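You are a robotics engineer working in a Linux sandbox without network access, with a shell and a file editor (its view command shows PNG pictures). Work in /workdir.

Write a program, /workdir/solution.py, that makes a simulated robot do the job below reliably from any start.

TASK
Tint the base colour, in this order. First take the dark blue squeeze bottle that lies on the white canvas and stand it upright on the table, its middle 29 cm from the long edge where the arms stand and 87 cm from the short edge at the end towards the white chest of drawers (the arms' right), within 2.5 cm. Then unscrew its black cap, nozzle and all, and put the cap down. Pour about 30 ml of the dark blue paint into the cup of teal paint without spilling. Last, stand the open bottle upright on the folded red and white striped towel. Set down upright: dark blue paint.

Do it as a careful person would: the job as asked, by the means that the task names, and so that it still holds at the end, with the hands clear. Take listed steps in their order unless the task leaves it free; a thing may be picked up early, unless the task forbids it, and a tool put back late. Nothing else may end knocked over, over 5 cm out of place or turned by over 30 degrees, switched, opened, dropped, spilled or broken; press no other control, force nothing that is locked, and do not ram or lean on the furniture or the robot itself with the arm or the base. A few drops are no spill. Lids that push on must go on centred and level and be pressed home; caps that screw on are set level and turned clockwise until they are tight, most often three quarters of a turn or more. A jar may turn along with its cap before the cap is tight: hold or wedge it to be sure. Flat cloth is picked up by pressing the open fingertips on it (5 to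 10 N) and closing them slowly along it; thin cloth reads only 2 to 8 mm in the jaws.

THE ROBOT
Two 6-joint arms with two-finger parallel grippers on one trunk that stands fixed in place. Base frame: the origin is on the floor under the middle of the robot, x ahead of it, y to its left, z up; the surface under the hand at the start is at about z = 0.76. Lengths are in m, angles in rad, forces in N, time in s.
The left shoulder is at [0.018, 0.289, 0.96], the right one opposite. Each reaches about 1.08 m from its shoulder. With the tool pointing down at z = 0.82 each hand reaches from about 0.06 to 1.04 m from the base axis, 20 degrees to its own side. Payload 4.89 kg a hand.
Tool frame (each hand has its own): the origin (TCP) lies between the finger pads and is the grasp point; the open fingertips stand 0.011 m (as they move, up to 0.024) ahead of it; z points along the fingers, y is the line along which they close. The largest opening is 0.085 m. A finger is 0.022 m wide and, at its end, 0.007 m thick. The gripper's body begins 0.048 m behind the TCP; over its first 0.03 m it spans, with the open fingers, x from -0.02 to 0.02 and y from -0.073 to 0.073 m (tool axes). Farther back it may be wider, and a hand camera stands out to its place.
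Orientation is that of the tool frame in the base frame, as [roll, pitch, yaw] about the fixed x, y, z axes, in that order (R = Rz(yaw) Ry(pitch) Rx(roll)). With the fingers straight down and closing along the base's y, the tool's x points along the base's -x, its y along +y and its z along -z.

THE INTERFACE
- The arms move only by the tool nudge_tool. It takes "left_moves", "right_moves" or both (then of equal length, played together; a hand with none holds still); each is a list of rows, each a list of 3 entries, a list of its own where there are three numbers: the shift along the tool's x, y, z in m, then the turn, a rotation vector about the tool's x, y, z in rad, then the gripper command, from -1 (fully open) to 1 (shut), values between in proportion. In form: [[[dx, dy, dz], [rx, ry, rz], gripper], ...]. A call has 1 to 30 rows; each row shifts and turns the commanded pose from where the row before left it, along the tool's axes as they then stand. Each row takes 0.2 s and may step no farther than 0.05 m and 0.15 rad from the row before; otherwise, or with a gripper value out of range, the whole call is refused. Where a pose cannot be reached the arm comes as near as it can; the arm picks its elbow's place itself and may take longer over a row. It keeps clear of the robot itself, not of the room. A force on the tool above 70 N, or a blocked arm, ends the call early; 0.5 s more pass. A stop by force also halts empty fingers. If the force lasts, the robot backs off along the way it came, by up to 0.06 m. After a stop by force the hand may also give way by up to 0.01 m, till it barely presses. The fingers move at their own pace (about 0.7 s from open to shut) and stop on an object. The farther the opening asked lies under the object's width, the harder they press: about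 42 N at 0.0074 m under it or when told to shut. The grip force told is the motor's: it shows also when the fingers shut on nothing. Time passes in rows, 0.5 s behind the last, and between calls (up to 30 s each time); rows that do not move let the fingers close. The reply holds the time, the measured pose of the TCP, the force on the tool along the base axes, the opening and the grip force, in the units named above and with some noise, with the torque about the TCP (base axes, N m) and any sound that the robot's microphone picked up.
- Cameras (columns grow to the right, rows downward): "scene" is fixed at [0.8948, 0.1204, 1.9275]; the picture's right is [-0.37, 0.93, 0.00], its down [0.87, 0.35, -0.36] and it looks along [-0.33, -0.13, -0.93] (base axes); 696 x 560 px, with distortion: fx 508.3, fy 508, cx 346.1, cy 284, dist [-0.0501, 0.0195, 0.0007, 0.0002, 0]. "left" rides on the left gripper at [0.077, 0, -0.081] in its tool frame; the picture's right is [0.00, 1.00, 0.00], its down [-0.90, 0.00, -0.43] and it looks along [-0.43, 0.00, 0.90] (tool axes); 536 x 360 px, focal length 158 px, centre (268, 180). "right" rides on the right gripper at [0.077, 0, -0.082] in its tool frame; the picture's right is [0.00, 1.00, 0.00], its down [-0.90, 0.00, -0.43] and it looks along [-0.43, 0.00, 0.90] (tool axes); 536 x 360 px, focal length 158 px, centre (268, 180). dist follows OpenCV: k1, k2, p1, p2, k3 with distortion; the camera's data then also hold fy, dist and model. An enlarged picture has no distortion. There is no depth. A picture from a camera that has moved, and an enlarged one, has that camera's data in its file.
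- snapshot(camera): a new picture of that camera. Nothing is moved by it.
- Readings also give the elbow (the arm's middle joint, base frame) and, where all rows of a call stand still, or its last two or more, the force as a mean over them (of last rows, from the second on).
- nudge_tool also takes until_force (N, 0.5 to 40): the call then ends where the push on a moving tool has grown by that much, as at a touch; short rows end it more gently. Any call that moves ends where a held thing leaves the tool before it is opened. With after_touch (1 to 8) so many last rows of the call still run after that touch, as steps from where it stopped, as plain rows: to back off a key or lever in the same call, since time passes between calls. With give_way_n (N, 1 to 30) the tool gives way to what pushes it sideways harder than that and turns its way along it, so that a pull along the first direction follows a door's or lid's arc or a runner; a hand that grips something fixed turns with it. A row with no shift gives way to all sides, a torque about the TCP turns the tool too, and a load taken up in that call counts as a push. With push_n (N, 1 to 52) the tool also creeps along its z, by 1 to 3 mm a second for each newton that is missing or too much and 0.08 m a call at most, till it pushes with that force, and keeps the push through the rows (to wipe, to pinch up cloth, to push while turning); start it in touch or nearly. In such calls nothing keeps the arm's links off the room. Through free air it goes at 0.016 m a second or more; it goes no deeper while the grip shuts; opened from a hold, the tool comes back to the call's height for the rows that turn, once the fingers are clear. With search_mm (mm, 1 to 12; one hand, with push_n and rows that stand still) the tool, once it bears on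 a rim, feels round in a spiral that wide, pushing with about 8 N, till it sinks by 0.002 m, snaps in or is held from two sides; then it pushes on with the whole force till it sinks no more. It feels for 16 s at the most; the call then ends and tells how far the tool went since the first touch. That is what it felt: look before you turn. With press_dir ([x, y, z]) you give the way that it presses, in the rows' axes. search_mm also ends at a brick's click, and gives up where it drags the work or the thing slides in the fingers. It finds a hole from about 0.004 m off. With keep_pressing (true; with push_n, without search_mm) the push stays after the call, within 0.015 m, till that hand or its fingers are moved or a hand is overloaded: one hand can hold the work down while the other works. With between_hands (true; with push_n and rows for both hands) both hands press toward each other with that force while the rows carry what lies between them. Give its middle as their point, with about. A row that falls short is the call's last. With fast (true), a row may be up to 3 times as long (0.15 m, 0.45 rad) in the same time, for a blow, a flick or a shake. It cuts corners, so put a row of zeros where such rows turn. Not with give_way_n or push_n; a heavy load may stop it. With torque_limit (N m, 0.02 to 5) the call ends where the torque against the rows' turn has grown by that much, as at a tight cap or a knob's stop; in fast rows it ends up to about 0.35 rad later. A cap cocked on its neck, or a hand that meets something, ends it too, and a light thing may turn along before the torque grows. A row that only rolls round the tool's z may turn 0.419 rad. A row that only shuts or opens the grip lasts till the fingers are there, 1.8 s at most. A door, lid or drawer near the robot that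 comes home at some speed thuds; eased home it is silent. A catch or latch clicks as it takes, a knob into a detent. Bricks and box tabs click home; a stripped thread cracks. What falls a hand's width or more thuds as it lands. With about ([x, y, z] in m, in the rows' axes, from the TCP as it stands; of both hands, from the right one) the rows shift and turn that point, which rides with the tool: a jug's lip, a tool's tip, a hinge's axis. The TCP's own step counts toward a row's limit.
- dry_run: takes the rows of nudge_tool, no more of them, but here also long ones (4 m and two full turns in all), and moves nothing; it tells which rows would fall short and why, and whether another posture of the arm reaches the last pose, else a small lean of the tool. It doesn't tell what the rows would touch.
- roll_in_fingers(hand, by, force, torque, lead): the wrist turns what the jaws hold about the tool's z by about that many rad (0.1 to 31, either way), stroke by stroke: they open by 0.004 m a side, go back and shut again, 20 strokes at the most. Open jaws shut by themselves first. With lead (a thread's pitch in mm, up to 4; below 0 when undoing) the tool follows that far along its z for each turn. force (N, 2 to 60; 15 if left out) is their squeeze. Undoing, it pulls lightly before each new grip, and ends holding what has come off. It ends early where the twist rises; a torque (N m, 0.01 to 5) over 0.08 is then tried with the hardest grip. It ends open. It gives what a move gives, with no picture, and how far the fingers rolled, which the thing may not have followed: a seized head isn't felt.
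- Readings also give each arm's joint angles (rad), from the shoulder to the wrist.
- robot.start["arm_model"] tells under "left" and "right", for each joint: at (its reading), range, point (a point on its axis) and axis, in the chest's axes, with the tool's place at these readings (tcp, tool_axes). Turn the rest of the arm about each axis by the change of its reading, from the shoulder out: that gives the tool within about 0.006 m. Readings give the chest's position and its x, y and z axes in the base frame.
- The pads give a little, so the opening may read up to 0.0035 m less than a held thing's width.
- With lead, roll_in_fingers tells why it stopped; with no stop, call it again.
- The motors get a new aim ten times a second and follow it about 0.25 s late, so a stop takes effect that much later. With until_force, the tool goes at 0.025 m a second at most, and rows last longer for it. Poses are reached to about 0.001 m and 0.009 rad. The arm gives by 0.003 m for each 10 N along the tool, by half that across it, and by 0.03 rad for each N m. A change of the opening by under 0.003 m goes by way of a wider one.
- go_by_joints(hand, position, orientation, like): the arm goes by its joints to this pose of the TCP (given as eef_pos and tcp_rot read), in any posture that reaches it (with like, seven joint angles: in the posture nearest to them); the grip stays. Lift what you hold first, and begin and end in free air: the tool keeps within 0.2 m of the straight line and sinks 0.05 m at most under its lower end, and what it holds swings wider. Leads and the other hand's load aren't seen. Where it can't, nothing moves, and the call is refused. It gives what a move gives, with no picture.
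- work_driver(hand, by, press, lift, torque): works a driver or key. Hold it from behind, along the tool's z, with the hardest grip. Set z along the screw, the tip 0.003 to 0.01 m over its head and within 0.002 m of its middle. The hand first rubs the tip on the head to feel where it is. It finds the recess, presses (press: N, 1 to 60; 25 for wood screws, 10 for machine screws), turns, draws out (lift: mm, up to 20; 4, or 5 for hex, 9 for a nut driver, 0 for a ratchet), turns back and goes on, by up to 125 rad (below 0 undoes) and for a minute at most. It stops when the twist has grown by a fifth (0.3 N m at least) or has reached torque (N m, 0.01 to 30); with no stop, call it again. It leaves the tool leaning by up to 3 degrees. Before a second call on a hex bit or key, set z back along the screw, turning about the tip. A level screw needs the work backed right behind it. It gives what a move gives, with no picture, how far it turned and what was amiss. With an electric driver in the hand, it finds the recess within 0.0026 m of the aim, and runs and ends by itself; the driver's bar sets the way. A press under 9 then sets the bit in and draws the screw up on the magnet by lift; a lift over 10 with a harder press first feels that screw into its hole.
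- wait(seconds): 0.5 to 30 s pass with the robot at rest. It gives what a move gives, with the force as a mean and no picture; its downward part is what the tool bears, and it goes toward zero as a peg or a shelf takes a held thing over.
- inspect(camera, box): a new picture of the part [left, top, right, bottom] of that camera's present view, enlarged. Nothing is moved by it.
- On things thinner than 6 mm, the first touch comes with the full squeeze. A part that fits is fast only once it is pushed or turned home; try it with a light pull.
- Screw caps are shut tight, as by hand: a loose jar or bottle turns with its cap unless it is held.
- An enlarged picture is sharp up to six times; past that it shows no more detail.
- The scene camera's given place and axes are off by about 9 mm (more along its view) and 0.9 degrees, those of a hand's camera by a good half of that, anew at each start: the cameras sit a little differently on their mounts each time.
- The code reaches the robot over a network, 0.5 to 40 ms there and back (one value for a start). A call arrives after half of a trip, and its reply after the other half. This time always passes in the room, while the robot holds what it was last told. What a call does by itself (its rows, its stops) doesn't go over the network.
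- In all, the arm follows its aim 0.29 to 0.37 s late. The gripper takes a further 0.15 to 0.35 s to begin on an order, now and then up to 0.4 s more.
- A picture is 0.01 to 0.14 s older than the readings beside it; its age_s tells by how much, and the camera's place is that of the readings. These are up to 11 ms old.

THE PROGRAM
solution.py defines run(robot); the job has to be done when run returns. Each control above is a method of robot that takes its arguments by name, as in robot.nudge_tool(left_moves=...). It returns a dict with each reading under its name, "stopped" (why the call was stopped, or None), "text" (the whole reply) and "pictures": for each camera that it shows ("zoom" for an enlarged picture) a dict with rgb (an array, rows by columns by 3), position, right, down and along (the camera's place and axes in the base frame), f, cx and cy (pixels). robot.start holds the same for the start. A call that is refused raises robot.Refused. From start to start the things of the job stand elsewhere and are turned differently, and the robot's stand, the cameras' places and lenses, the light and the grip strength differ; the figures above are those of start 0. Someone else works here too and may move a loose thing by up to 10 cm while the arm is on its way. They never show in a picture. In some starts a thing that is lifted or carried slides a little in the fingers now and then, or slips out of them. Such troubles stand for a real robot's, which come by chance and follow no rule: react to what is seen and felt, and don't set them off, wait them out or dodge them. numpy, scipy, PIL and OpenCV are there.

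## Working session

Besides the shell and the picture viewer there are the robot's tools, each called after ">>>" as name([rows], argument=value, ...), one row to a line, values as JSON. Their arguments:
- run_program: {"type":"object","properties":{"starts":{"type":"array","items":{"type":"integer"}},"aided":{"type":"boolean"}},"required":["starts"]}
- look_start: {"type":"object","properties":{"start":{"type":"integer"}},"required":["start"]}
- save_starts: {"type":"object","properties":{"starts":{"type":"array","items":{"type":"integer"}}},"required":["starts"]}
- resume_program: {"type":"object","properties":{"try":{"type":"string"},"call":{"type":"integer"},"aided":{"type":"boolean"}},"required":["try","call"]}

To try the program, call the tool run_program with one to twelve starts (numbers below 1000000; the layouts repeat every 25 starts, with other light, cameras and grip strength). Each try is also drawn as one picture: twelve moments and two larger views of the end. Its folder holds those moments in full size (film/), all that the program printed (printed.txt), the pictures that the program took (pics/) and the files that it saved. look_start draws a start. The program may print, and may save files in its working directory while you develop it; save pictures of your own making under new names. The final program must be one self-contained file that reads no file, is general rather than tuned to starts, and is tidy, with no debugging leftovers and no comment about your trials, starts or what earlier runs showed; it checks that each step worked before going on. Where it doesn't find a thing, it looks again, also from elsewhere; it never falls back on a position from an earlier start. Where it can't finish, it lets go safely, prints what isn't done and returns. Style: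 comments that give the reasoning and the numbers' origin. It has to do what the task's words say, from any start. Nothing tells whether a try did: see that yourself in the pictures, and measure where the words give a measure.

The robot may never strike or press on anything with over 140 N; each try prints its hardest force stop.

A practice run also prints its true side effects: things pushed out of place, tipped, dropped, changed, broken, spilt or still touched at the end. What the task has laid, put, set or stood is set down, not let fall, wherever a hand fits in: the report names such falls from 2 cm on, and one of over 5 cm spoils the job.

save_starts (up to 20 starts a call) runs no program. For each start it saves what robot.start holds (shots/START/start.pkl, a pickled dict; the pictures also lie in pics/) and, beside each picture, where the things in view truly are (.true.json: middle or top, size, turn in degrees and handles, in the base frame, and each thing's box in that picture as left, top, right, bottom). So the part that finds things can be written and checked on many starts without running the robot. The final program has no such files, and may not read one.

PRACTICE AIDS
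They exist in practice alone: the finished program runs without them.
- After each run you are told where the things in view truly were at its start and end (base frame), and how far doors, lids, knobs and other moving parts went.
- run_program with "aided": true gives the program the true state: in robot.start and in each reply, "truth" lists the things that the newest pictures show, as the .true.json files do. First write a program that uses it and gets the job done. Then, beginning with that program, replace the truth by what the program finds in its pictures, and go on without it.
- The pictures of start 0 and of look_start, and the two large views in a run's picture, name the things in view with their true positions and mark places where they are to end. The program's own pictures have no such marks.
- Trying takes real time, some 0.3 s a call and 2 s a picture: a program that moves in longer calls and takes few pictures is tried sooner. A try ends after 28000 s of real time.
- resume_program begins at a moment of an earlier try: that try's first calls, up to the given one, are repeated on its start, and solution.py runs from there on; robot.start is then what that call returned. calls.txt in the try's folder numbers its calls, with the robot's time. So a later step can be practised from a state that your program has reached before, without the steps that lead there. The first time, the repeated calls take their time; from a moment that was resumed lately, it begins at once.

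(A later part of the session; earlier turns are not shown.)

>>> run_program(starts=[2,3,6], aided=true)

```text
start 2: the program ran to its end; ended at 181 s after 104 calls; force stops 0; side effects: none; picture: runs/014_start2/film.png
truly, at the start (base frame, m): dark blue paint bottle middle [0.926, -0.041, 0.87], turned -92.0 degrees; table middle top [0.755, 0.05, 0.76], turned -90.0 degrees; paint cup middle [0.662, -0.231, 0.816], turned -15.0 degrees; folded tea towel middle [0.535, 0.322, 0.768], turned 99.0 degrees
truly, at the end (base frame, m): dark blue paint bottle middle [0.534, 0.324, 0.837], turned -115.0 degrees; table middle top [0.755, 0.05, 0.76], turned -90.0 degrees; paint cup middle [0.662, -0.231, 0.816], turned -15.0 degrees; folded tea towel middle [0.535, 0.322, 0.768], turned 99.0 degrees; dark blue paint bottle nozzle middle [0.754, 0.134, 0.785], turned to 0.0 degrees (shut 0.0, open 180.0); dark blue paint bottle cap middle [0.754, 0.134, 0.767], turned -80.0 degrees; teal paint bottle middle [0.924, 0.142, 0.87], turned -91.0 degrees; gold paint bottle middle [0.923, 0.097, 0.87], turned -91.0 degrees
truly, parts that move: white paint scale tare button slides from 0 (shut) to 2 (open) mm: -0 at the start, -0 to -0 on the way, -0 at the end; dark blue paint bottle nozzle turns from 0 (shut) to 180 (open) degrees: 0 at the start, 0 to 0 on the way, 0 at the end; green paint bottle nozzle turns from 0 (shut) to 180 (open) degrees: 0 at the start, 0 to 0 on the way, 0 at the end; cream paint bottle nozzle turns from 0 (shut) to 180 (open) degrees: 0 at the start, 0 to 0 on the way, 0 at the end; gold paint bottle nozzle turns from 0 (shut) to 180 (open) degrees: -0 at the start, -0 to -0 on the way, 0 at the end; teal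 paint bottle nozzle turns from 0 (shut) to 180 (open) degrees: 0 at the start, 0 to 0 on the way, 0 at the end

start 3: the program ran to its end; ended at 177 s after 104 calls; force stops 0; side effects: none; picture: runs/014_start3/film.png
truly, at the start (base frame, m): dark blue paint bottle middle [0.826, 0.01, 0.87], turned -92.0 degrees; table middle top [0.655, 0.1, 0.76], turned -90.0 degrees; paint cup middle [0.396, -0.124, 0.816], turned 90.0 degrees; folded tea towel middle [0.473, 0.396, 0.768], turned 136.0 degrees; teal paint bottle middle [0.824, 0.192, 0.87], turned -91.0 degrees; gold paint bottle middle [0.823, 0.148, 0.87], turned -91.0 degrees
truly, at the end (base frame, m): dark blue paint bottle middle [0.474, 0.397, 0.837], turned -34.0 degrees; table middle top [0.655, 0.1, 0.76], turned -90.0 degrees; paint cup middle [0.396, -0.124, 0.816], turned 90.0 degrees; folded tea towel middle [0.473, 0.396, 0.768], turned 136.0 degrees; dark blue paint bottle nozzle middle [0.655, 0.18, 0.785], turned to 0.0 degrees (shut 0.0, open 180.0); dark blue paint bottle cap middle [0.655, 0.18, 0.767], turned -28.0 degrees; teal paint bottle middle [0.824, 0.192, 0.87], turned -91.0 degrees; gold paint bottle middle [0.823, 0.148, 0.87], turned -91.0 degrees; stand cup middle [0.788, 0.523, 0.786], turned -80.0 degrees; cream paint bottle middle [0.824, 0.103, 0.87], turned -91.0 degrees
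truly, parts that move: white paint scale tare button slides from 0 (shut) to 2 (open) mm: -0 at the start, -0 to -0 on the way, -0 at the end; dark blue paint bottle nozzle turns from 0 (shut) to 180 (open) degrees: 0 at the start, 0 to 0 on the way, 0 at the end; green paint bottle nozzle turns from 0 (shut) to 180 (open) degrees: 0 at the start, 0 to 0 on the way, 0 at the end; cream paint bottle nozzle turns from 0 (shut) to 180 (open) degrees: 0 at the start, 0 to 0 on the way, 0 at the end; gold paint bottle nozzle turns from 0 (shut) to 180 (open) degrees: -0 at the start, -0 to -0 on the way, 0 at the end; teal paint bottle nozzle turns from 0 (shut) to 180 (open) degrees: 0 at the start, 0 to 0 on the way, 0 at the end

start 6: the program ran to its end; ended at 206 s after 120 calls; force stops 0; side effects: navy bottle is still touched; picture: runs/014_start6/film.png
truly, at the start (base frame, m): dark blue paint bottle middle [0.876, -0.091, 0.87], turned -92.0 degrees; table middle top [0.705, 0.0, 0.76], turned -90.0 degrees; paint cup middle [0.424, -0.395, 0.816], turned 27.0 degrees; folded tea towel middle [0.455, 0.09, 0.768], turned -11.0 degrees
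truly, at the end (base frame, m): dark blue paint bottle middle [0.412, -0.403, 0.959], turned -93.0 degrees; table middle top [0.705, 0.0, 0.76], turned -90.0 degrees; paint cup middle [0.424, -0.395, 0.816], turned 27.0 degrees; folded tea towel middle [0.455, 0.09, 0.768], turned -11.0 degrees
truly, parts that move: white paint scale tare button slides from 0 (shut) to 2 (open) mm: -0 at the start, -0 to -0 on the way, -0 at the end; dark blue paint bottle nozzle turns from 0 (shut) to 180 (open) degrees: 0 at the start, 0 to 0 on the way, 0 at the end; green paint bottle nozzle turns from 0 (shut) to 180 (open) degrees: 0 at the start, 0 to 0 on the way, 0 at the end; cream paint bottle nozzle turns from 0 (shut) to 180 (open) degrees: 0 at the start, 0 to 0 on the way, 0 at the end; gold paint bottle nozzle turns from 0 (shut) to 180 (open) degrees: -0 at the start, -0 to -0 on the way, 0 at the end; teal paint bottle nozzle turns from 0 (shut) to 180 (open) degrees: 0 at the start, 0 to 0 on the way, 0 at the end
```

```bash
cd /workdir; cat runs/014_start2/log.txt | sed 's/array//g; s/np.float64//g'; echo; tail -32 runs/014_start6/log.txt | sed 's/array//g; s/np.float64//g'
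```

```text
   0.0 #0 survey
  11.3 #10 locate right cup
       glance#11 cup right True [ 0.6665 -0.2289  0.76  ] err [4.5 2.1]
  15.2 #13 locate left towel
       glance#14 towel left True [0.5355 0.3231 0.76  ] err [0.5 1.1]
       done survey real 27 cpu 1.2
  22.8 #19 stand_on_mark
  22.8 #19 find_bottle right
       confirm#21 (([ 0.9277, -0.0414,  0.8698]), (-1.7), 1) [(0.93, 0.59)] err [ 1.7 -0.4 -0.2] ([0.926, -0.041, 0.87], -2.0, 90)
  22.8 #23 take right
       confirm#25 (([ 0.9253, -0.0419,  0.8698]), (-1.6), 1) [(0.89, 0.64)] err [-0.7 -0.9 -0.2] ([0.926, -0.041, 0.87], -2.0, 90)
       hold#31: true-believed in tool [-0.   0.1  0.8] tilt 90 90.0 gap 0.0433
  33.5 #31 regrip right
       hold#33: true-believed in tool [-0.1  0.4  0.2] tilt 90 89.8 gap 0.0433
     stop#34 nudge_tool stopped in row 15 (right hand): the force on the tool changed by as much as was asked; the commanded pose now lies on the row's line, as far along as 
  44.8 #36 take right
       confirm#38 (([0.6704, 0.0131, 0.7818]), (40.0), 0) [(0.92, 0.69)] err [ 0.4  1.1 -0.2] ([0.67, 0.012, 0.782], 40.0, 90)
  53.3 #42 stand right
       hold#44: true-believed in tool [1.8 0.1 1.9] tilt 0 0.0 gap 0.0436
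     stop#46 nudge_tool stopped in row 14 (right hand): the force on the tool changed by as much as was asked; the commanded pose now lies on the row's line, as far along as 
       confirm#49 (([0.7228, 0.0085, 0.821 ]), 'up', 0) [(0.82, 0.88)] err [0.8 0.5 0. ] ([0.722, 0.008, 0.821], 4.0, 0)
       done stand_on_mark real 77 cpu 1.5
  65.8 #49 unscrew
       glance#50 cup left False [ 0.6629 -0.2309  0.76  ] err [0.9 0.1]
  65.8 #52 take right
       confirm#54 (([0.7207, 0.0081, 0.821 ]), 'up', 0) [(0.82, 0.72)] err [-1.3  0.1  0. ] ([0.722, 0.008, 0.821], 4.0, 0)
     stop#65 roll_in_fingers it has come off its thread and is still held
       done unscrew real 78 cpu 0.7
 116.4 #68 put_cap_down
     stop#70 nudge_tool stopped in row 16 (left hand): the force on the tool changed by as much as was asked; the commanded pose now lies on the row's line, as far along as t
       done put_cap_down real 17 cpu 0.0
 126.8 #73 pour
       hold#82: true-believed in tool [-0.4  0.4  0.7] tilt 0 0.3 gap 0.0437
       surface [ 0.6636 -0.2341  0.8486] [ 1.6 -3.1]
       dry heading 110.0 81 0.4544925516219763 0.48423491289787546
       done pour real 57 cpu 3.1
 156.1 #87 stand_on_towel
       glance#90 towel left False [0.5355 0.3231 0.76  ] err [0.5 1.1]
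 161.4 #91 stand right
       hold#94: true-believed in tool [0.1 0.4 0.2] tilt 0 0.2 gap 0.0437
       glance#95 cup left False [ 0.6636 -0.2341  0.76  ] err [ 1.6 -3.1]
       glance#97 towel left False [0.5355 0.3231 0.76  ] err [0.5 1.1]
       glance#98 towel None False [0.5355 0.3231 0.76  ] err [0.5 1.1]
     stop#100 nudge_tool stopped in row 16 (right hand): the force on the tool changed by as much as was asked; the commanded pose now lies on the row's line, as far along as 
       confirm#103 (([0.5332, 0.3257, 0.839 ]), 'up', 0) [(0.73, 0.4)] err [-0.8  1.7  2. ] ([0.534, 0.324, 0.837], -25.0, 0)
       done stand_on_towel real 205 cpu 0.7
Done; about 0 ml were poured.
mark [0.7215 0.0071 0.76  ] [6.5 7.1] t 181.4

 112.0 #66 put_cap_down
     stop#68 nudge_tool stopped in row 15 (left hand): the force on the tool changed by as much as was asked; the commanded pose now lies on the row's line, as far along as t
       done put_cap_down real 17 cpu 0.0
 122.0 #71 pour
       hold#81: true-believed in tool [ 0.3 -0.1 -1.8] tilt 0 0.3 gap 0.0436
       surface [ 0.4221 -0.3917  0.8512] [-1.9  3.3]
The right arm fell short of its aim; trying again.
 150.8 #84 recover
 150.8 #84 pour
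       hold#90: true-believed in tool [ 0.4 -0.2 -1.8] tilt 0 0.3 gap 0.0436
       surface [ 0.4221 -0.3917  0.8508] [-1.9  3.3]
The right arm fell short of its aim; trying again.
 164.4 #93 recover
 164.4 #93 pour
       hold#99: true-believed in tool [ 0.3 -0.3 -1.7] tilt 0 0.3 gap 0.043
       surface [ 0.4222 -0.3915  0.851 ] [-1.8  3.5]
The right arm fell short of its aim; trying again.
 178.0 #102 recover
 178.0 #102 pour
       glance#104 cup left True [ 0.414  -0.4056  0.76  ] err [-10.  -10.6]
       glance#105 towel left True [0.4494 0.1024 0.76  ] err [-5.6 12.4]
       hold#108: true-believed in tool [ 0.9  0.6 -1.2] tilt 1 0.4 gap 0.043
       surface [ 0.422  -0.3921  0.8511] [-2.   2.9]
The right arm fell short of its aim; trying again.
 191.9 #111 recover
 191.9 #111 pour
       hold#117: true-believed in tool [ 0.5 -0.1 -1.6] tilt 0 0.3 gap 0.043
       surface [ 0.4219 -0.3921  0.851 ] [-2.1  2.9]
The right arm fell short of its aim; trying again.
 205.5 #120 recover
Stopped, because it went wrong five times. Not done: pour the paint, stand the bottle on the towel.
mark [ 0.6703 -0.044   0.76  ] [5.3 6. ] t 205.5
```

View /workdir/runs/014_start2/film.png

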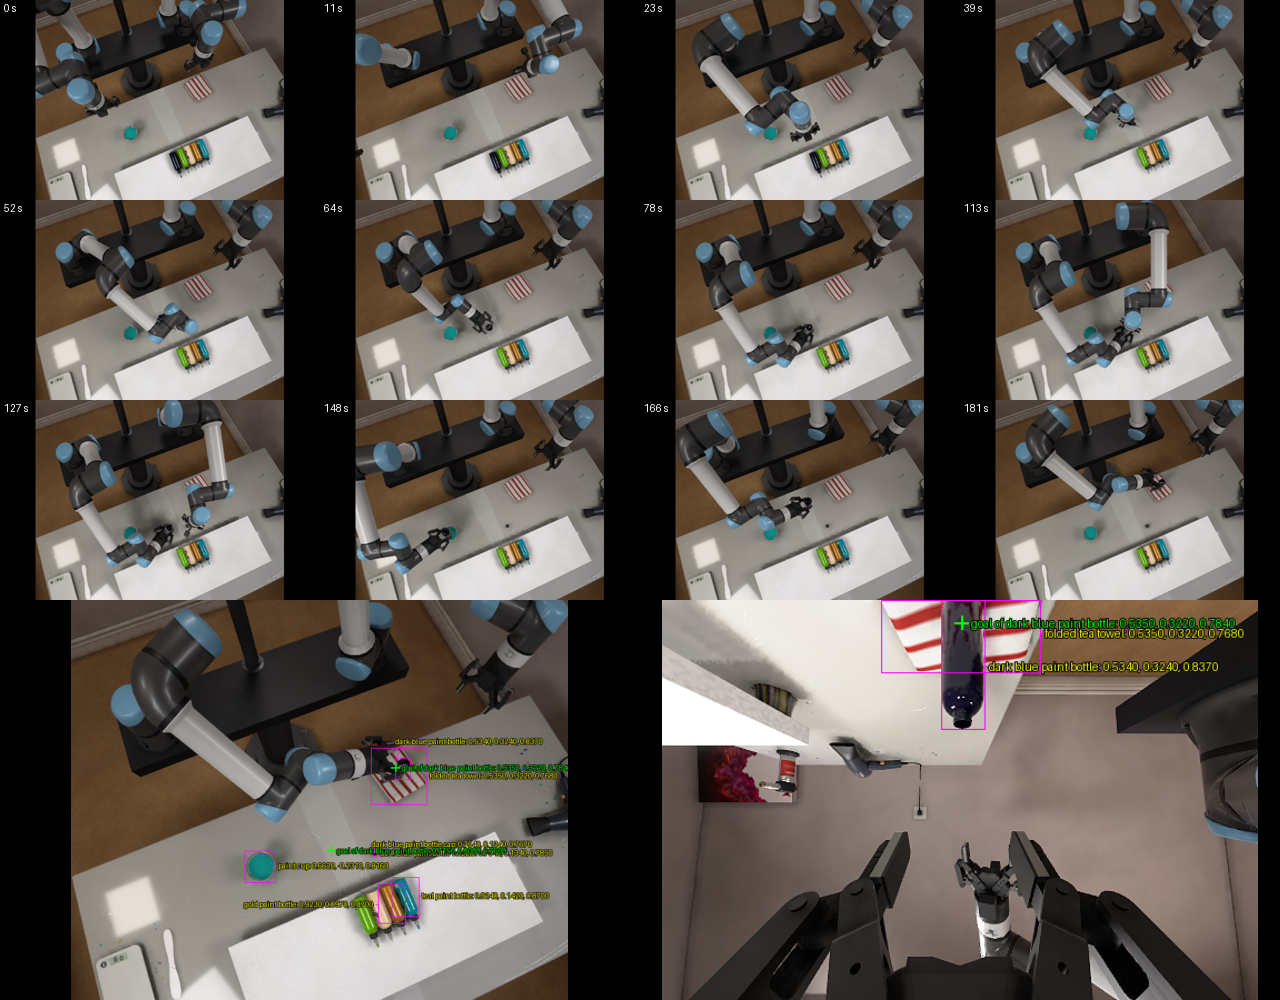

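```bash
cd /workdir && wc -l src/*.py && cat src/p4.py
```

```text
  196 src/p1.py
  330 src/p2.py
  381 src/p3.py
  549 src/p4.py
 1456 total


# ======================================================================================== the job

class Job:
    HOVER = 0.025           # the last stretch of a set-down is felt, in case the thing has slid down
    STAND_OFF = 0.05        # the last look before a grasp is from so far back
    CAP_WIDTH = 0.024
    CAP_GRIP = 0.137        # TCP above the bottle's foot: the pads' ends are on the cap, short of the shoulder
    CAP_HANG = 0.026        # the cap's lower rim is then so far under the TCP

    def __init__(self, robot):
        self.link, self.room = Link(robot), Room()
        self.left, self.right = (Arm(self.link, self.room, name) for name in ("left", "right"))
        self.left.other, self.right.other = self.right, self.left
        self.sizes = {name: np.array(picture["rgb"].shape[1::-1]) for name, picture in robot.start["pictures"].items()}
        self.capped = True
        self.crowded = 0        # the side on which the lying bottle has a neighbour
        self.poured = 0.0

    # ---- looking

    def look(self, arm=None, points=None):
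        """A picture by an arm's camera, enlarged round the points if there are any, or by the scene camera.
        It is always taken by inspect, whose pictures have no distortion."""
        name = arm.name if arm else "scene"
        size = self.sizes[name]
        middle, half = size / 2, size / 2
        if points is not None:
            pixels = arm.pixels(points)
            low, high = pixels.min(axis=0) - 8, pixels.max(axis=0) + 8
            half = half * np.clip(((high - low) / size).max(), 1 / 6, 1)
            middle = np.clip((low + high) / 2, half, size - half)
        box = np.r_[middle - half, middle + half].round().astype(int).tolist()
        view = View(self.link.call("inspect", camera=name, box=box)["pictures"]["zoom"])
        if arm:
            view = view.remounted(arm.mount)
        for each in (self.left, self.right):
            if each is not arm:
                view.hide(each.body())
        if arm:
            for part in gripper_parts(arm.gap):
                view.robot[view.cover(part @ arm.pose.R.T + arm.pose.p)] = 0
        return view

    def look_past_bottle(self, arm=None):
        """A whole picture in which the bottle counts as hiding what is behind it."""
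        view = self.look(arm)
        for bottle in [self.room.bottle] + [a.held and a.held.in_base(a.pose) for a in (self.left, self.right)]:
            if bottle is not None:
                view.robot[view.cover(rings(*bottle, BODY + (0, 0.004)))] = 0
        return view

    def overlook(self, arm, place, distance=0.36, headings=None, elevations=(75, 55, 42), other=None):
        """Brings an empty hand's camera to where it sees a place, as steeply as the arm can."""
        if arm.opening < FULL_OPENING:
            arm.open()
        if headings is None:
            headings = fanned(0.0, deg(35), 2)
        plan = best_of(arm.route(arm.viewing(place, distance, heading, deg(elevation)), other=other)
                       for elevation in elevations for heading in headings)
        if plan is None:
            raise Trouble(f"the {arm.name} hand cannot get a view")
        arm.move(*plan.poses)

    def park(self, arm):
        """Takes an empty hand to its own side, high up, from where its camera sees the free strip."""
        place = self.room.mark + (-0.12, 0.12 * arm.side, 0)
        pose = arm.viewing(place, 0.55, -arm.side * deg(75), deg(52))
        if np.linalg.norm(arm.pose.p - pose.p) > 0.03:
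            self.overlook(arm, place, 0.55, fanned(-arm.side * deg(75), deg(25), 2), (52, 65))

    def calibrate(self, arm):
        """Finds how the camera sits, with the fingers seen against the bright table."""
        arm.open()
        for x in (0.47, 0.53, 0.41):
            R = pointing(0.0, np.pi / 2 + arm.CAMERA_TILT)          # the camera looks straight down
            arm.go(Pose(np.array([x, 0.28 * arm.side, TABLE_Z + 0.42]) - R @ arm.CAMERA, R))
            picture = self.link.call("inspect", camera=arm.name, box=[158, 156, 378, 304])["pictures"]["zoom"]
            mount = find_mount(View(picture), arm.pose)
            if mount is not None:
                arm.mount = mount
                return
        raise GiveUp(f"the {arm.name} camera does not show its fingers")

    def survey(self):
        """Finds the table's edges, and from them the mark; then the canvas, the cup and the towel."""
        room, arm = self.room, self.right

        def found(what, places, find):
            for place in places:
                self.overlook(arm, np.array([*place, TABLE_Z]), 0.43, elevations=(88, 70, 55, 45))
                result = find(self.look(arm), *place)
                if result is not None:
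                    return result
            raise GiveUp(f"{what} is not to be seen")

        self.calibrate(self.left)
        self.calibrate(self.right)
        room.long_edge = found("the table's long edge", [(0.42, -0.3), (0.5, -0.1), (0.35, -0.5)],
                               lambda view, x, y: find_table_edge(view, x + np.arange(-0.22, 0.2, 0.002),
                                                                  y + np.arange(-0.2, 0.2, 0.01), 0))
        room.short_edge = found("the table's short edge", [(room.long_edge + 0.14, y) for y in (-0.68, -0.55, -0.78)],
                                lambda view, x, y: find_table_edge(view, x + np.arange(-0.12, 0.06, 0.01),
                                                                   y + np.arange(-0.4, 0.1, 0.002), 1))
        room.mark = np.array([room.long_edge + MARK_FROM_LONG_EDGE, room.short_edge + MARK_FROM_SHORT_EDGE, TABLE_Z])
        self.locate("cup", self.right)
        self.locate("towel", self.left)
        self.park(self.left)
        room.canvas_edge = found("the canvas", [room.mark[:2] + (0.2, y) for y in (-0.05, -0.2, 0.1)],
                                 lambda view, x, y: find_canvas_edge(view, x + np.arange(-0.2, 0.1, 0.002),
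                                                                     y + np.arange(-0.3, 0.3, 0.01)))

    def glance(self, name, arm=None):
        """Looks for the cup or the towel without moving, and tells whether it is in view."""
        found = {"cup": find_cup, "towel": find_towel}[name](self.look_past_bottle(arm), self.room)
        known = getattr(self.room, name)
        if found is not None and (known is None or apart(known, found[1]) > (0.015 if arm else 0.04)):
            setattr(self.room, name, found[1])      # smaller differences are within a distant view's error
        return found is not None

    def locate(self, name, arm):
        """Looks for the cup or the towel from above: where a glance shows it, or else all along the table."""
        room = self.room
        self.glance(name, arm) or self.glance(name)
        sweep = [room.mark + (-0.1, y * arm.side, 0) for y in (0.3, 0.0, 0.55, -0.25)]
        for place in [getattr(room, name)] * (getattr(room, name) is not None) + sweep:
            self.overlook(arm, place, 0.42, elevations=(85, 65, 50))
            found = {"cup": find_cup, "towel": find_towel}[name](self.look_past_bottle(arm), room)
            if found is not None:
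                return setattr(room, name, found[1])
        raise GiveUp(f"the {name} is not to be seen")

    def refresh(self, watcher):
        """Someone may have moved the cup or the towel since they were seen."""
        for name in ("cup", "towel")[self.poured > 0:]:
            self.glance(name, watcher) or self.glance(name)

    def confirm(self, arm, guesses, reach=0.012):
        """The first of the guesses that an enlarged picture bears out, corrected by it; or None."""
        around = np.vstack([rings(*guess, [(-0.015, 0.045), (0.145, 0.03)]) for guess in guesses])
        view = self.look(arm, around)
        for guess in guesses:
            bottle, core, cap = fit_resting(view, guess, reach, self.capped)
            if core > 0.65 and (cap > 0.3 or not self.capped):
                on_canvas = bottle.foot[2] > TABLE_Z + CANVAS_HEIGHT - 0.01
                self.crowded = crowded_side(view, bottle) if on_canvas and not bottle.stands else 0
                self.room.bottle = bottle
                return bottle
        return None

    def find_bottle(self, arm):
        """Looks from here, then where it was last, where the scene camera has it, and all over the table."""
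        room = self.room

        def places():
            if room.bottle is not None:
                yield room.bottle.at(GRIP_AT)
            view = self.look()
            for blob in navy_blobs(view):
                for _, guess in guess_bottles(view, blob, room)[:1]:
                    yield guess.at(GRIP_AT)
            for y in (0.0, -0.3, 0.3):
                for x in (0.2, -0.1):
                    yield room.mark + (x, y, 0.05)

        def spot():
            view = self.look(arm)
            for blob in navy_blobs(view):
                guesses = [guess for _, guess in guess_bottles(view, blob, room)]
                lying, standing = ([g for g in guesses if g.stands == stands] for stands in (False, True))
                both_ways = [g for first in lying[:1] for g in (first, Bottle(first.at(0.1), -first.axis))]
                guesses = standing[:1] + both_ways if guesses and guesses[0].stands else both_ways + standing[:1]
                if guesses and self.confirm(arm, guesses):
                    return True
            return False

        if arm.pose.p[2] > TABLE_Z + 0.2 and spot():
            return
        for place in places():
            try:
                self.overlook(arm, place)
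            except Trouble:
                continue
            if spot():
                return
        raise GiveUp("the bottle is not to be seen")

    # ---- handling the bottle

    def grasps(self, arm):
        """(margin, way there, grasp, hold, opening) for the bottle as last seen, the most useful first."""
        bottle = self.room.bottle
        if bottle.stands:
            ways = [(holding(grip(), bottle.foot, heading), grip(), 0.064)
                    for heading in fanned(-arm.side * np.pi / 2, deg(15), 6)]
        else:
            # Beside a neighbour there is no room for a finger, so the hand rolls 30 degrees away from it:
            # one finger then ends in the groove between the two, the other just above the canvas.
            opening = 0.051 if self.crowded else 0.058
            ways = [(*over_lying(bottle, lean, self.crowded * deg(30), opening), opening)
                    for lean in ((0.0, deg(-15)) if self.crowded else (LEAN, 0.0, deg(-20), deg(-40)))]
        for pose, held, opening in ways:
            arm.opening, was = opening, arm.opening
            way = arm.route(backed(pose, self.STAND_OFF), skip=("row",))
            whole = way if way is NO_PLAN else arm.trace([pose], way, skip=("row", "bottle", "fingers"))
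            arm.opening = was
            yield whole.margin, way, pose, held, opening

    def take(self, arm):
        """Grasps the bottle, after a last look from close by in case it was moved meanwhile."""
        option = next((o for o in self.grasps(arm) if o[0] >= TIGHT), None) if not self.room.bottle.stands \
            else best_of(self.grasps(arm))
        if option is None:
            raise OutOfReach(f"the {arm.name} hand cannot get at the bottle")
        _, way, pose, held, opening = option
        arm.opening = opening
        arm.move(*way.poses)
        before, crowded = self.room.bottle, self.crowded
        bottle = self.confirm(arm, [before], 0.008)
        self.crowded = crowded
        if bottle is None:
            raise Trouble("the bottle is no longer where it was")
        turn = rotation(0 * UP if bottle.stands else wrap(heading_of(bottle.axis) - heading_of(before.axis)) * UP)
        pose = Pose(bottle.foot + turn @ (pose.p - before.foot), turn @ pose.R)
        arm.move(backed(pose, 0.03))
        arm.settle(backed(pose, 0.03))
        arm.move(pose, step=0.005, ease=False, until_force=4)
        if np.linalg.norm(arm.pose.p - pose.p) > 0.004:
            raise Trouble("a finger met something on its way round the bottle")
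        self.shut_on_bottle(arm, held)

    def shut_on_bottle(self, arm, held):
        if not arm.shut(2 * RADIUS):
            raise Trouble("the fingers missed the bottle")
        arm.held, self.room.bottle = held, None

    def check_hold(self, arm):
        self.look(arm, rings(*arm.held.in_base(arm.pose), [(-0.02, 0.035), (0.07, 0.035)]))

    def lower(self, arm, pose):
        """Lowers what the hand holds till it bears on its support, which should be at about this pose."""
        for _ in range(3):
            z = arm.pose.p[2]
            if not arm.move(shifted(pose, -0.015 * UP), step=0.002, ease=False, until_force=2.5):
                raise Trouble("nothing bore the load where it was to be put down")
            if arm.pose.p[2] - pose.p[2] < 0.005 or z - arm.pose.p[2] < 0.002:      # an early touch is tried again
                return

    def let_go(self, arm, opening):
        bottle = arm.held.in_base(arm.pose)
        arm.open(opening)
        support = self.room.support(bottle.at(GRIP_AT)) or TABLE_Z
        if bottle.stands:
            self.room.bottle = Bottle(at_height(bottle.foot, support), UP)
        else:
            self.room.bottle = Bottle(at_height(bottle.foot, support + RADIUS), flat(heading_of(bottle.axis)))
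        self.crowded = 0

    def standing_plans(self, arm, foot, held, after=None):
        """(margin, way to just above it, heading) for standing the bottle somewhere and drawing back."""
        for heading in fanned(-arm.side * np.pi / 2, deg(15), 6):
            pose = holding(held, foot, heading)
            way = arm.route(shifted(pose, self.HOVER * UP), after, held=held, skip=("bottle",))
            if way is not NO_PLAN:
                yield arm.trace([pose, backed(pose, 0.07)], way, skip=("bottle", "fingers")).margin, way, heading

    def regrip(self, arm):
        """Lays the bottle on a free patch of the table and takes it again so that it can be stood up."""
        room, held = self.room, arm.held

        def plans():
            for dx, dy in ((-0.06, 0.0), (-0.12, 0.0), (-0.06, 0.08), (-0.06, -0.08), (-0.16, 0.06), (-0.16, -0.06)):
                for heading in fanned(-arm.side * deg(40), deg(25), 2):
                    middle = room.mark + (dx, dy, RADIUS)
                    bottle = Bottle(middle - GRIP_AT * flat(heading), flat(heading))
                    if room.clearance(bottle.balls() + (0, 0, 0.02, 0.02)) < TIGHT or (
                            min(apart(bottle.at(s), room.towel) for s in (0, 0.075, 0.15)) < 0.14):
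                        continue
                    pose = holding(held, middle, heading, np.pi / 2, GRIP_AT)
                    way = arm.route(shifted(pose, self.HOVER * UP), skip=("row",))
                    if way is not NO_PLAN:
                        again = over_lying(bottle, LEAN, 0.0, 0.058)[0]
                        yield arm.trace([pose, backed(again, self.STAND_OFF), again], way,
                                        skip=("fingers",)).margin, way, pose

        option = best_of(plans())
        if option is None:
            raise Trouble("there is no free patch to lay the bottle on")
        _, way, pose = option
        arm.move(*way.poses, step=0.03)
        self.check_hold(arm)
        self.lower(arm, pose)
        self.let_go(arm, 0.058)
        arm.move(backed(arm.pose, self.STAND_OFF))
        self.take(arm)

    def stand(self, arm, foot, check=None):
        """Stands the held bottle at a place, lets go and draws back. check tells whether the place holds."""
        option = best_of(self.standing_plans(arm, foot, arm.held))
        if option is None:
            raise OutOfReach(f"the {arm.name} hand cannot stand the bottle there")
        _, way, heading = option
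        arm.move(*way.poses, step=0.03, turn=0.12)
        self.check_hold(arm)
        if check and not check():
            raise Trouble("the place for the bottle has moved")
        pose = holding(arm.held, foot, heading)
        arm.move(shifted(pose, self.HOVER * UP))
        self.lower(arm, pose)
        self.let_go(arm, 0.066)
        arm.move(backed(arm.pose, 0.07), step=0.02)
        if self.confirm(arm, [self.room.bottle]) is None:
            raise Trouble("the bottle does not stand where it was put")

    def lift(self, arm):
        """Lifts the bottle off what it rests on; from beside a neighbour, slantwise away from it."""
        bottle = arm.held.in_base(arm.pose)
        support = self.room.support(bottle.at(GRIP_AT)) or TABLE_Z
        rise = support + (0.03 if bottle.stands else 0.03 + RADIUS) - bottle.foot[2]
        if rise > 0:
            arm.move(shifted(arm.pose, rise * UP - self.crowded * 0.02 * np.cross(UP, bottle.axis)), step=0.012)
        self.crowded = 0

    def in_hand(self, arm):
        """Gets the bottle into this hand, held so that it can stand, from wherever it is."""
        if arm.held is None:
            self.park(arm.other)
            if self.room.bottle is None:
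                self.find_bottle(arm)
            self.refresh(arm.other)
            self.take(arm)
        for _ in range(2):
            if abs(np.arcsin(-arm.held.axis[2]) - LEAN) < deg(12):
                return
            self.lift(arm)
            self.check_hold(arm)
            self.regrip(arm)
        raise Trouble("the bottle cannot be taken so that it would stand")

    # ---- the steps

    def stand_on_mark(self):
        arm, room = self.right, self.room
        for _ in range(3):
            self.in_hand(arm)
            self.lift(arm)
            self.stand(arm, room.mark)
            if apart(room.bottle.foot, room.mark) < 0.01:
                return
        raise Trouble("the bottle does not end on the mark")

    def unscrew(self):
        holder, arm = self.right, self.left
        self.in_hand(holder)
        top = holder.held.in_base(holder.pose).at(self.CAP_GRIP)
        # The two hands are meant to be close, so only the holder's arm counts as being in the way.
        others = holder.body()[:-len(holder.HAND) - 6]
        arm.opening = 0.038
        option = best_of((way.margin, way, pose) for heading in fanned(deg(-60), deg(30), 3)
                         for pose in [Pose(top, pointing(heading, np.pi / 2))]
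                         for way in [arm.route(shifted(pose, 0.1 * UP))])
        if option is None:
            raise Trouble("the left hand cannot get above the cap")
        _, way, pose = option
        arm.move(*way.poses, shifted(pose, 0.045 * UP))
        arm.settle(shifted(pose, 0.045 * UP))
        self.look(arm, rings(top, UP, [(-0.14, 0.03), (0.02, 0.03)]))
        arm.move(pose, step=0.005, ease=False, until_force=4)
        if abs(arm.pose.p[2] - top[2]) > 0.004 or not arm.shut(self.CAP_WIDTH):
            raise Trouble("the fingers missed the cap")
        # The first 0.8 rad, with the full grip, break the cap loose; the thread's pitch is about 3 mm.
        arm.send([[[0, 0, -0.00005], [0, 0, -0.1], 1.0]] * 8)
        for _ in range(3):
            self.link.call("roll_in_fingers", hand=arm.name, by=-8, force=30, lead=-3)
            arm.holds = None
            if abs(arm.gap - self.CAP_WIDTH) < 0.004 and arm.shut(self.CAP_WIDTH):
                if not arm.move(shifted(arm.pose, 0.012 * UP), step=0.003, ease=False, until_force=6):
                    self.capped = False
                    arm.move(shifted(arm.pose, 0.025 * UP))
                    return
        raise Trouble("the cap does not come off")

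    def put_cap_down(self):
        arm, room = self.left, self.room
        others = self.right.body()

        def plans():
            for distance in (0.13, 0.18, 0.24):
                for angle in deg([75, 105, 135, 165, 195]):
                    place = room.mark + distance * flat(angle)
                    if (apart(place, room.towel) < 0.16 or apart(place, room.cup) < 0.14
                            or not room.long_edge + 0.08 < place[0] < room.canvas_edge - 0.07):
                        continue
                    for heading in fanned(heading_of(arm.pose.R[:, 1]) - np.pi / 2, deg(60), 3):
                        pose = Pose(place + self.CAP_HANG * UP, pointing(heading, np.pi / 2))
                        across = arm.trace([Pose(at_height(place, arm.pose.p[2]), arm.pose.R)], skip=("other",))
                        if across is not NO_PLAN:
                            way = arm.route(shifted(pose, self.HOVER * UP), across, other=others)
                            yield way.margin, way, pose

        option = best_of(plans())
        if option is None:
            raise Trouble("there is no free patch for the cap")
        _, way, pose = option
        arm.move(*way.poses, step=0.035)
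        self.lower(arm, pose)
        arm.open(0.045)
        room.cap = at_height(arm.pose.p, TABLE_Z)
        arm.move(shifted(arm.pose, 0.12 * UP), step=0.03)
        self.look(arm, rings(room.cap, UP, [(0, 0.05), (0.05, 0.05)]))

    def pouring_plans(self):
        """(margin, way to above the cup, heading, the other hand's pose, the balls that the pour sweeps)."""
        arm, watcher, room = self.right, self.left, self.room
        surface = room.cup + PAINT_HEIGHT * UP
        for heading in fanned(np.pi / 2, deg(20), 5):
            way = whole = arm.route(pouring(arm.held, room.cup, heading, 0.0))
            swept = []
            for tilt in deg([0, 25, 50, 75, 100]):
                if whole is not NO_PLAN:
                    whole = arm.trace([pouring(arm.held, room.cup, heading, tilt)], whole, skip=("fingers",))
                    swept.append(None if whole is NO_PLAN else arm.body(whole.q))
            if whole is NO_PLAN:
                continue
            # From 31 degrees up and from the front, the paint's far edge shows under the bottle's neck. It
            # needs the bright table behind it.
            for sight in fanned(heading + np.pi, deg(22), 3):
                if room.on_table(room.cup + 0.2 * flat(sight) - (0.04, 0, 0)):
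                    watch = watcher.route(watcher.viewing(surface, 0.28, sight, deg(31)), other=np.vstack(swept))
                    yield min(whole.margin, watch.margin), way, heading, watch

    def pour(self):
        arm, watcher, room = self.right, self.left, self.room
        self.in_hand(arm)
        self.park(watcher)
        self.refresh(watcher)
        self.lift(arm)
        option = best_of(self.pouring_plans())
        if option is None:
            raise Trouble("there is no clear way to pour")
        _, way, heading, watch = option
        arm.move(*way.poses, step=0.03, turn=0.1)
        watcher.move(*watch.poses)
        self.check_hold(arm)

        planned = room.cup
        if not self.glance("cup", watcher) or apart(room.cup, planned) > 0.03:
            raise Trouble("the cup is no longer where it was")
        surface = fit_surface(self.look(watcher, rings(room.cup, UP, [(0.07, 0.055), (0.11, 0.055)])), room.cup)
        if surface is None:
            raise Trouble("the paint in the cup is not to be made out")
        room.cup = at_height(surface, TABLE_Z)
        gauge = rings(surface, UP, [(0.0, 0.045), (0.02, 0.045)])
        self.dose(arm, heading, lambda: paint_edge(self.look(watcher, gauge), surface), surface)

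    def dose(self, arm, heading, read_edge, surface):
        """Tilts the bottle till the level in the cup has risen by the dose, and brings it upright again."""
        def tilt_to(*tilts, **how):
            arm.move(*(pouring(arm.held, self.room.cup, heading, deg(tilt)) for tilt in tilts), ease=False, **how)

        tilt_to(0, 15, 30, 42, 52, step=0.012, turn=0.09)
        before = read_edge()
        if np.isfinite(before).sum() < 30:
            tilt_to(42, 30, 15, 0, step=0.012, turn=0.09)
            raise Trouble("the paint's level cannot be read")

        def read():
            volume = volume_between(surface, before, read_edge())
            return None if volume is None else volume + earlier

        earlier, tilt = self.poured, 74.0
        for _ in range(3):
            tilt_to(62, tilt, step=0.012, turn=0.09)
            history = [(self.link.readings["t"], self.poured)]
            for _ in range(60):
                volume = read()
                if volume is None:
                    break
                history.append((self.link.readings["t"], volume))
                (then, was), now = history[-min(3, len(history))], history[-1][0]
                rate = max(0.0, (volume - was) / max(now - then, 0.7))
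                missing = DOSE - 2.5 - volume - 0.8 * rate
                if missing <= 0 or tilt >= 100:
                    break
                if rate < 1.0 + 0.25 * missing:
                    tilt += 2.5 if volume < 2 else float(np.clip(missing / 10, 0.5, 1.5))
                tilt_to(tilt)
            tilt_to(62, 52, step=0.02, turn=0.14)
            self.link.call("wait", seconds=1.0)
            volume = read()
            self.poured = history[-1][1] + 2.5 if volume is None else volume
            if self.poured > DOSE - 4 or volume is None:
                break
        tilt_to(42, 30, 15, 0, step=0.015, turn=0.12)
        if abs(self.poured - DOSE) > 6:
            print(f"About {self.poured:.0f} ml went into the cup instead of {DOSE:.0f}.")

    def stand_on_towel(self):
        arm, room = self.right, self.room
        self.in_hand(arm)
        self.overlook(arm.other, room.towel + (0, 0.03, 0), 0.45, fanned(deg(-70), deg(25), 2), (52, 40))
        self.refresh(arm.other)
        self.lift(arm)
        planned = room.towel

        def still_there():
            self.refresh(arm.other)
            return apart(room.towel, planned) < 0.025

        self.stand(arm, room.towel + TOWEL_HEIGHT * UP, still_there)
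        arm.move(shifted(arm.pose, 0.15 * UP))

    # ---- the whole

    def recover(self):
        """After a trouble an empty hand draws back and up, and the bottle has to be found anew."""
        for arm in (self.left, self.right):
            if arm.holds is None and arm.pose.p[2] < TABLE_Z + 0.2:
                arm.open(max(arm.opening, min(arm.gap + 0.014, FULL_OPENING)))
                back = backed(arm.pose, 0.04)
                arm.move(back, Pose(at_height(back.p, max(back.p[2], TABLE_Z + 0.24)), back.R), step=0.03)
        self.room.bottle = None

    def attempt(self, step):
        for _ in range(5):
            try:
                return step()
            except Trouble as trouble:
                print(f"{trouble}; trying again.".capitalize())
                self.recover()
        raise GiveUp("it went wrong five times")

    def do(self):
        steps = [(self.survey, "find the things"), (self.stand_on_mark, "stand the bottle on the mark"),
                 (self.unscrew, "unscrew the cap"), (self.put_cap_down, "put the cap down"),
                 (self.pour, "pour the paint"), (self.stand_on_towel, "stand the bottle on the towel")]
        while steps:
            try:
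                self.attempt(steps[0][0])
            except (GiveUp, Trouble) as reason:
                print(f"Stopped, because {reason}. Not done: {', '.join(name for _, name in steps)}.")
                return
            steps.pop(0)
        print(f"Done; about {self.poured:.0f} ml were poured.")


def run(robot):
    Job(robot).do()
```

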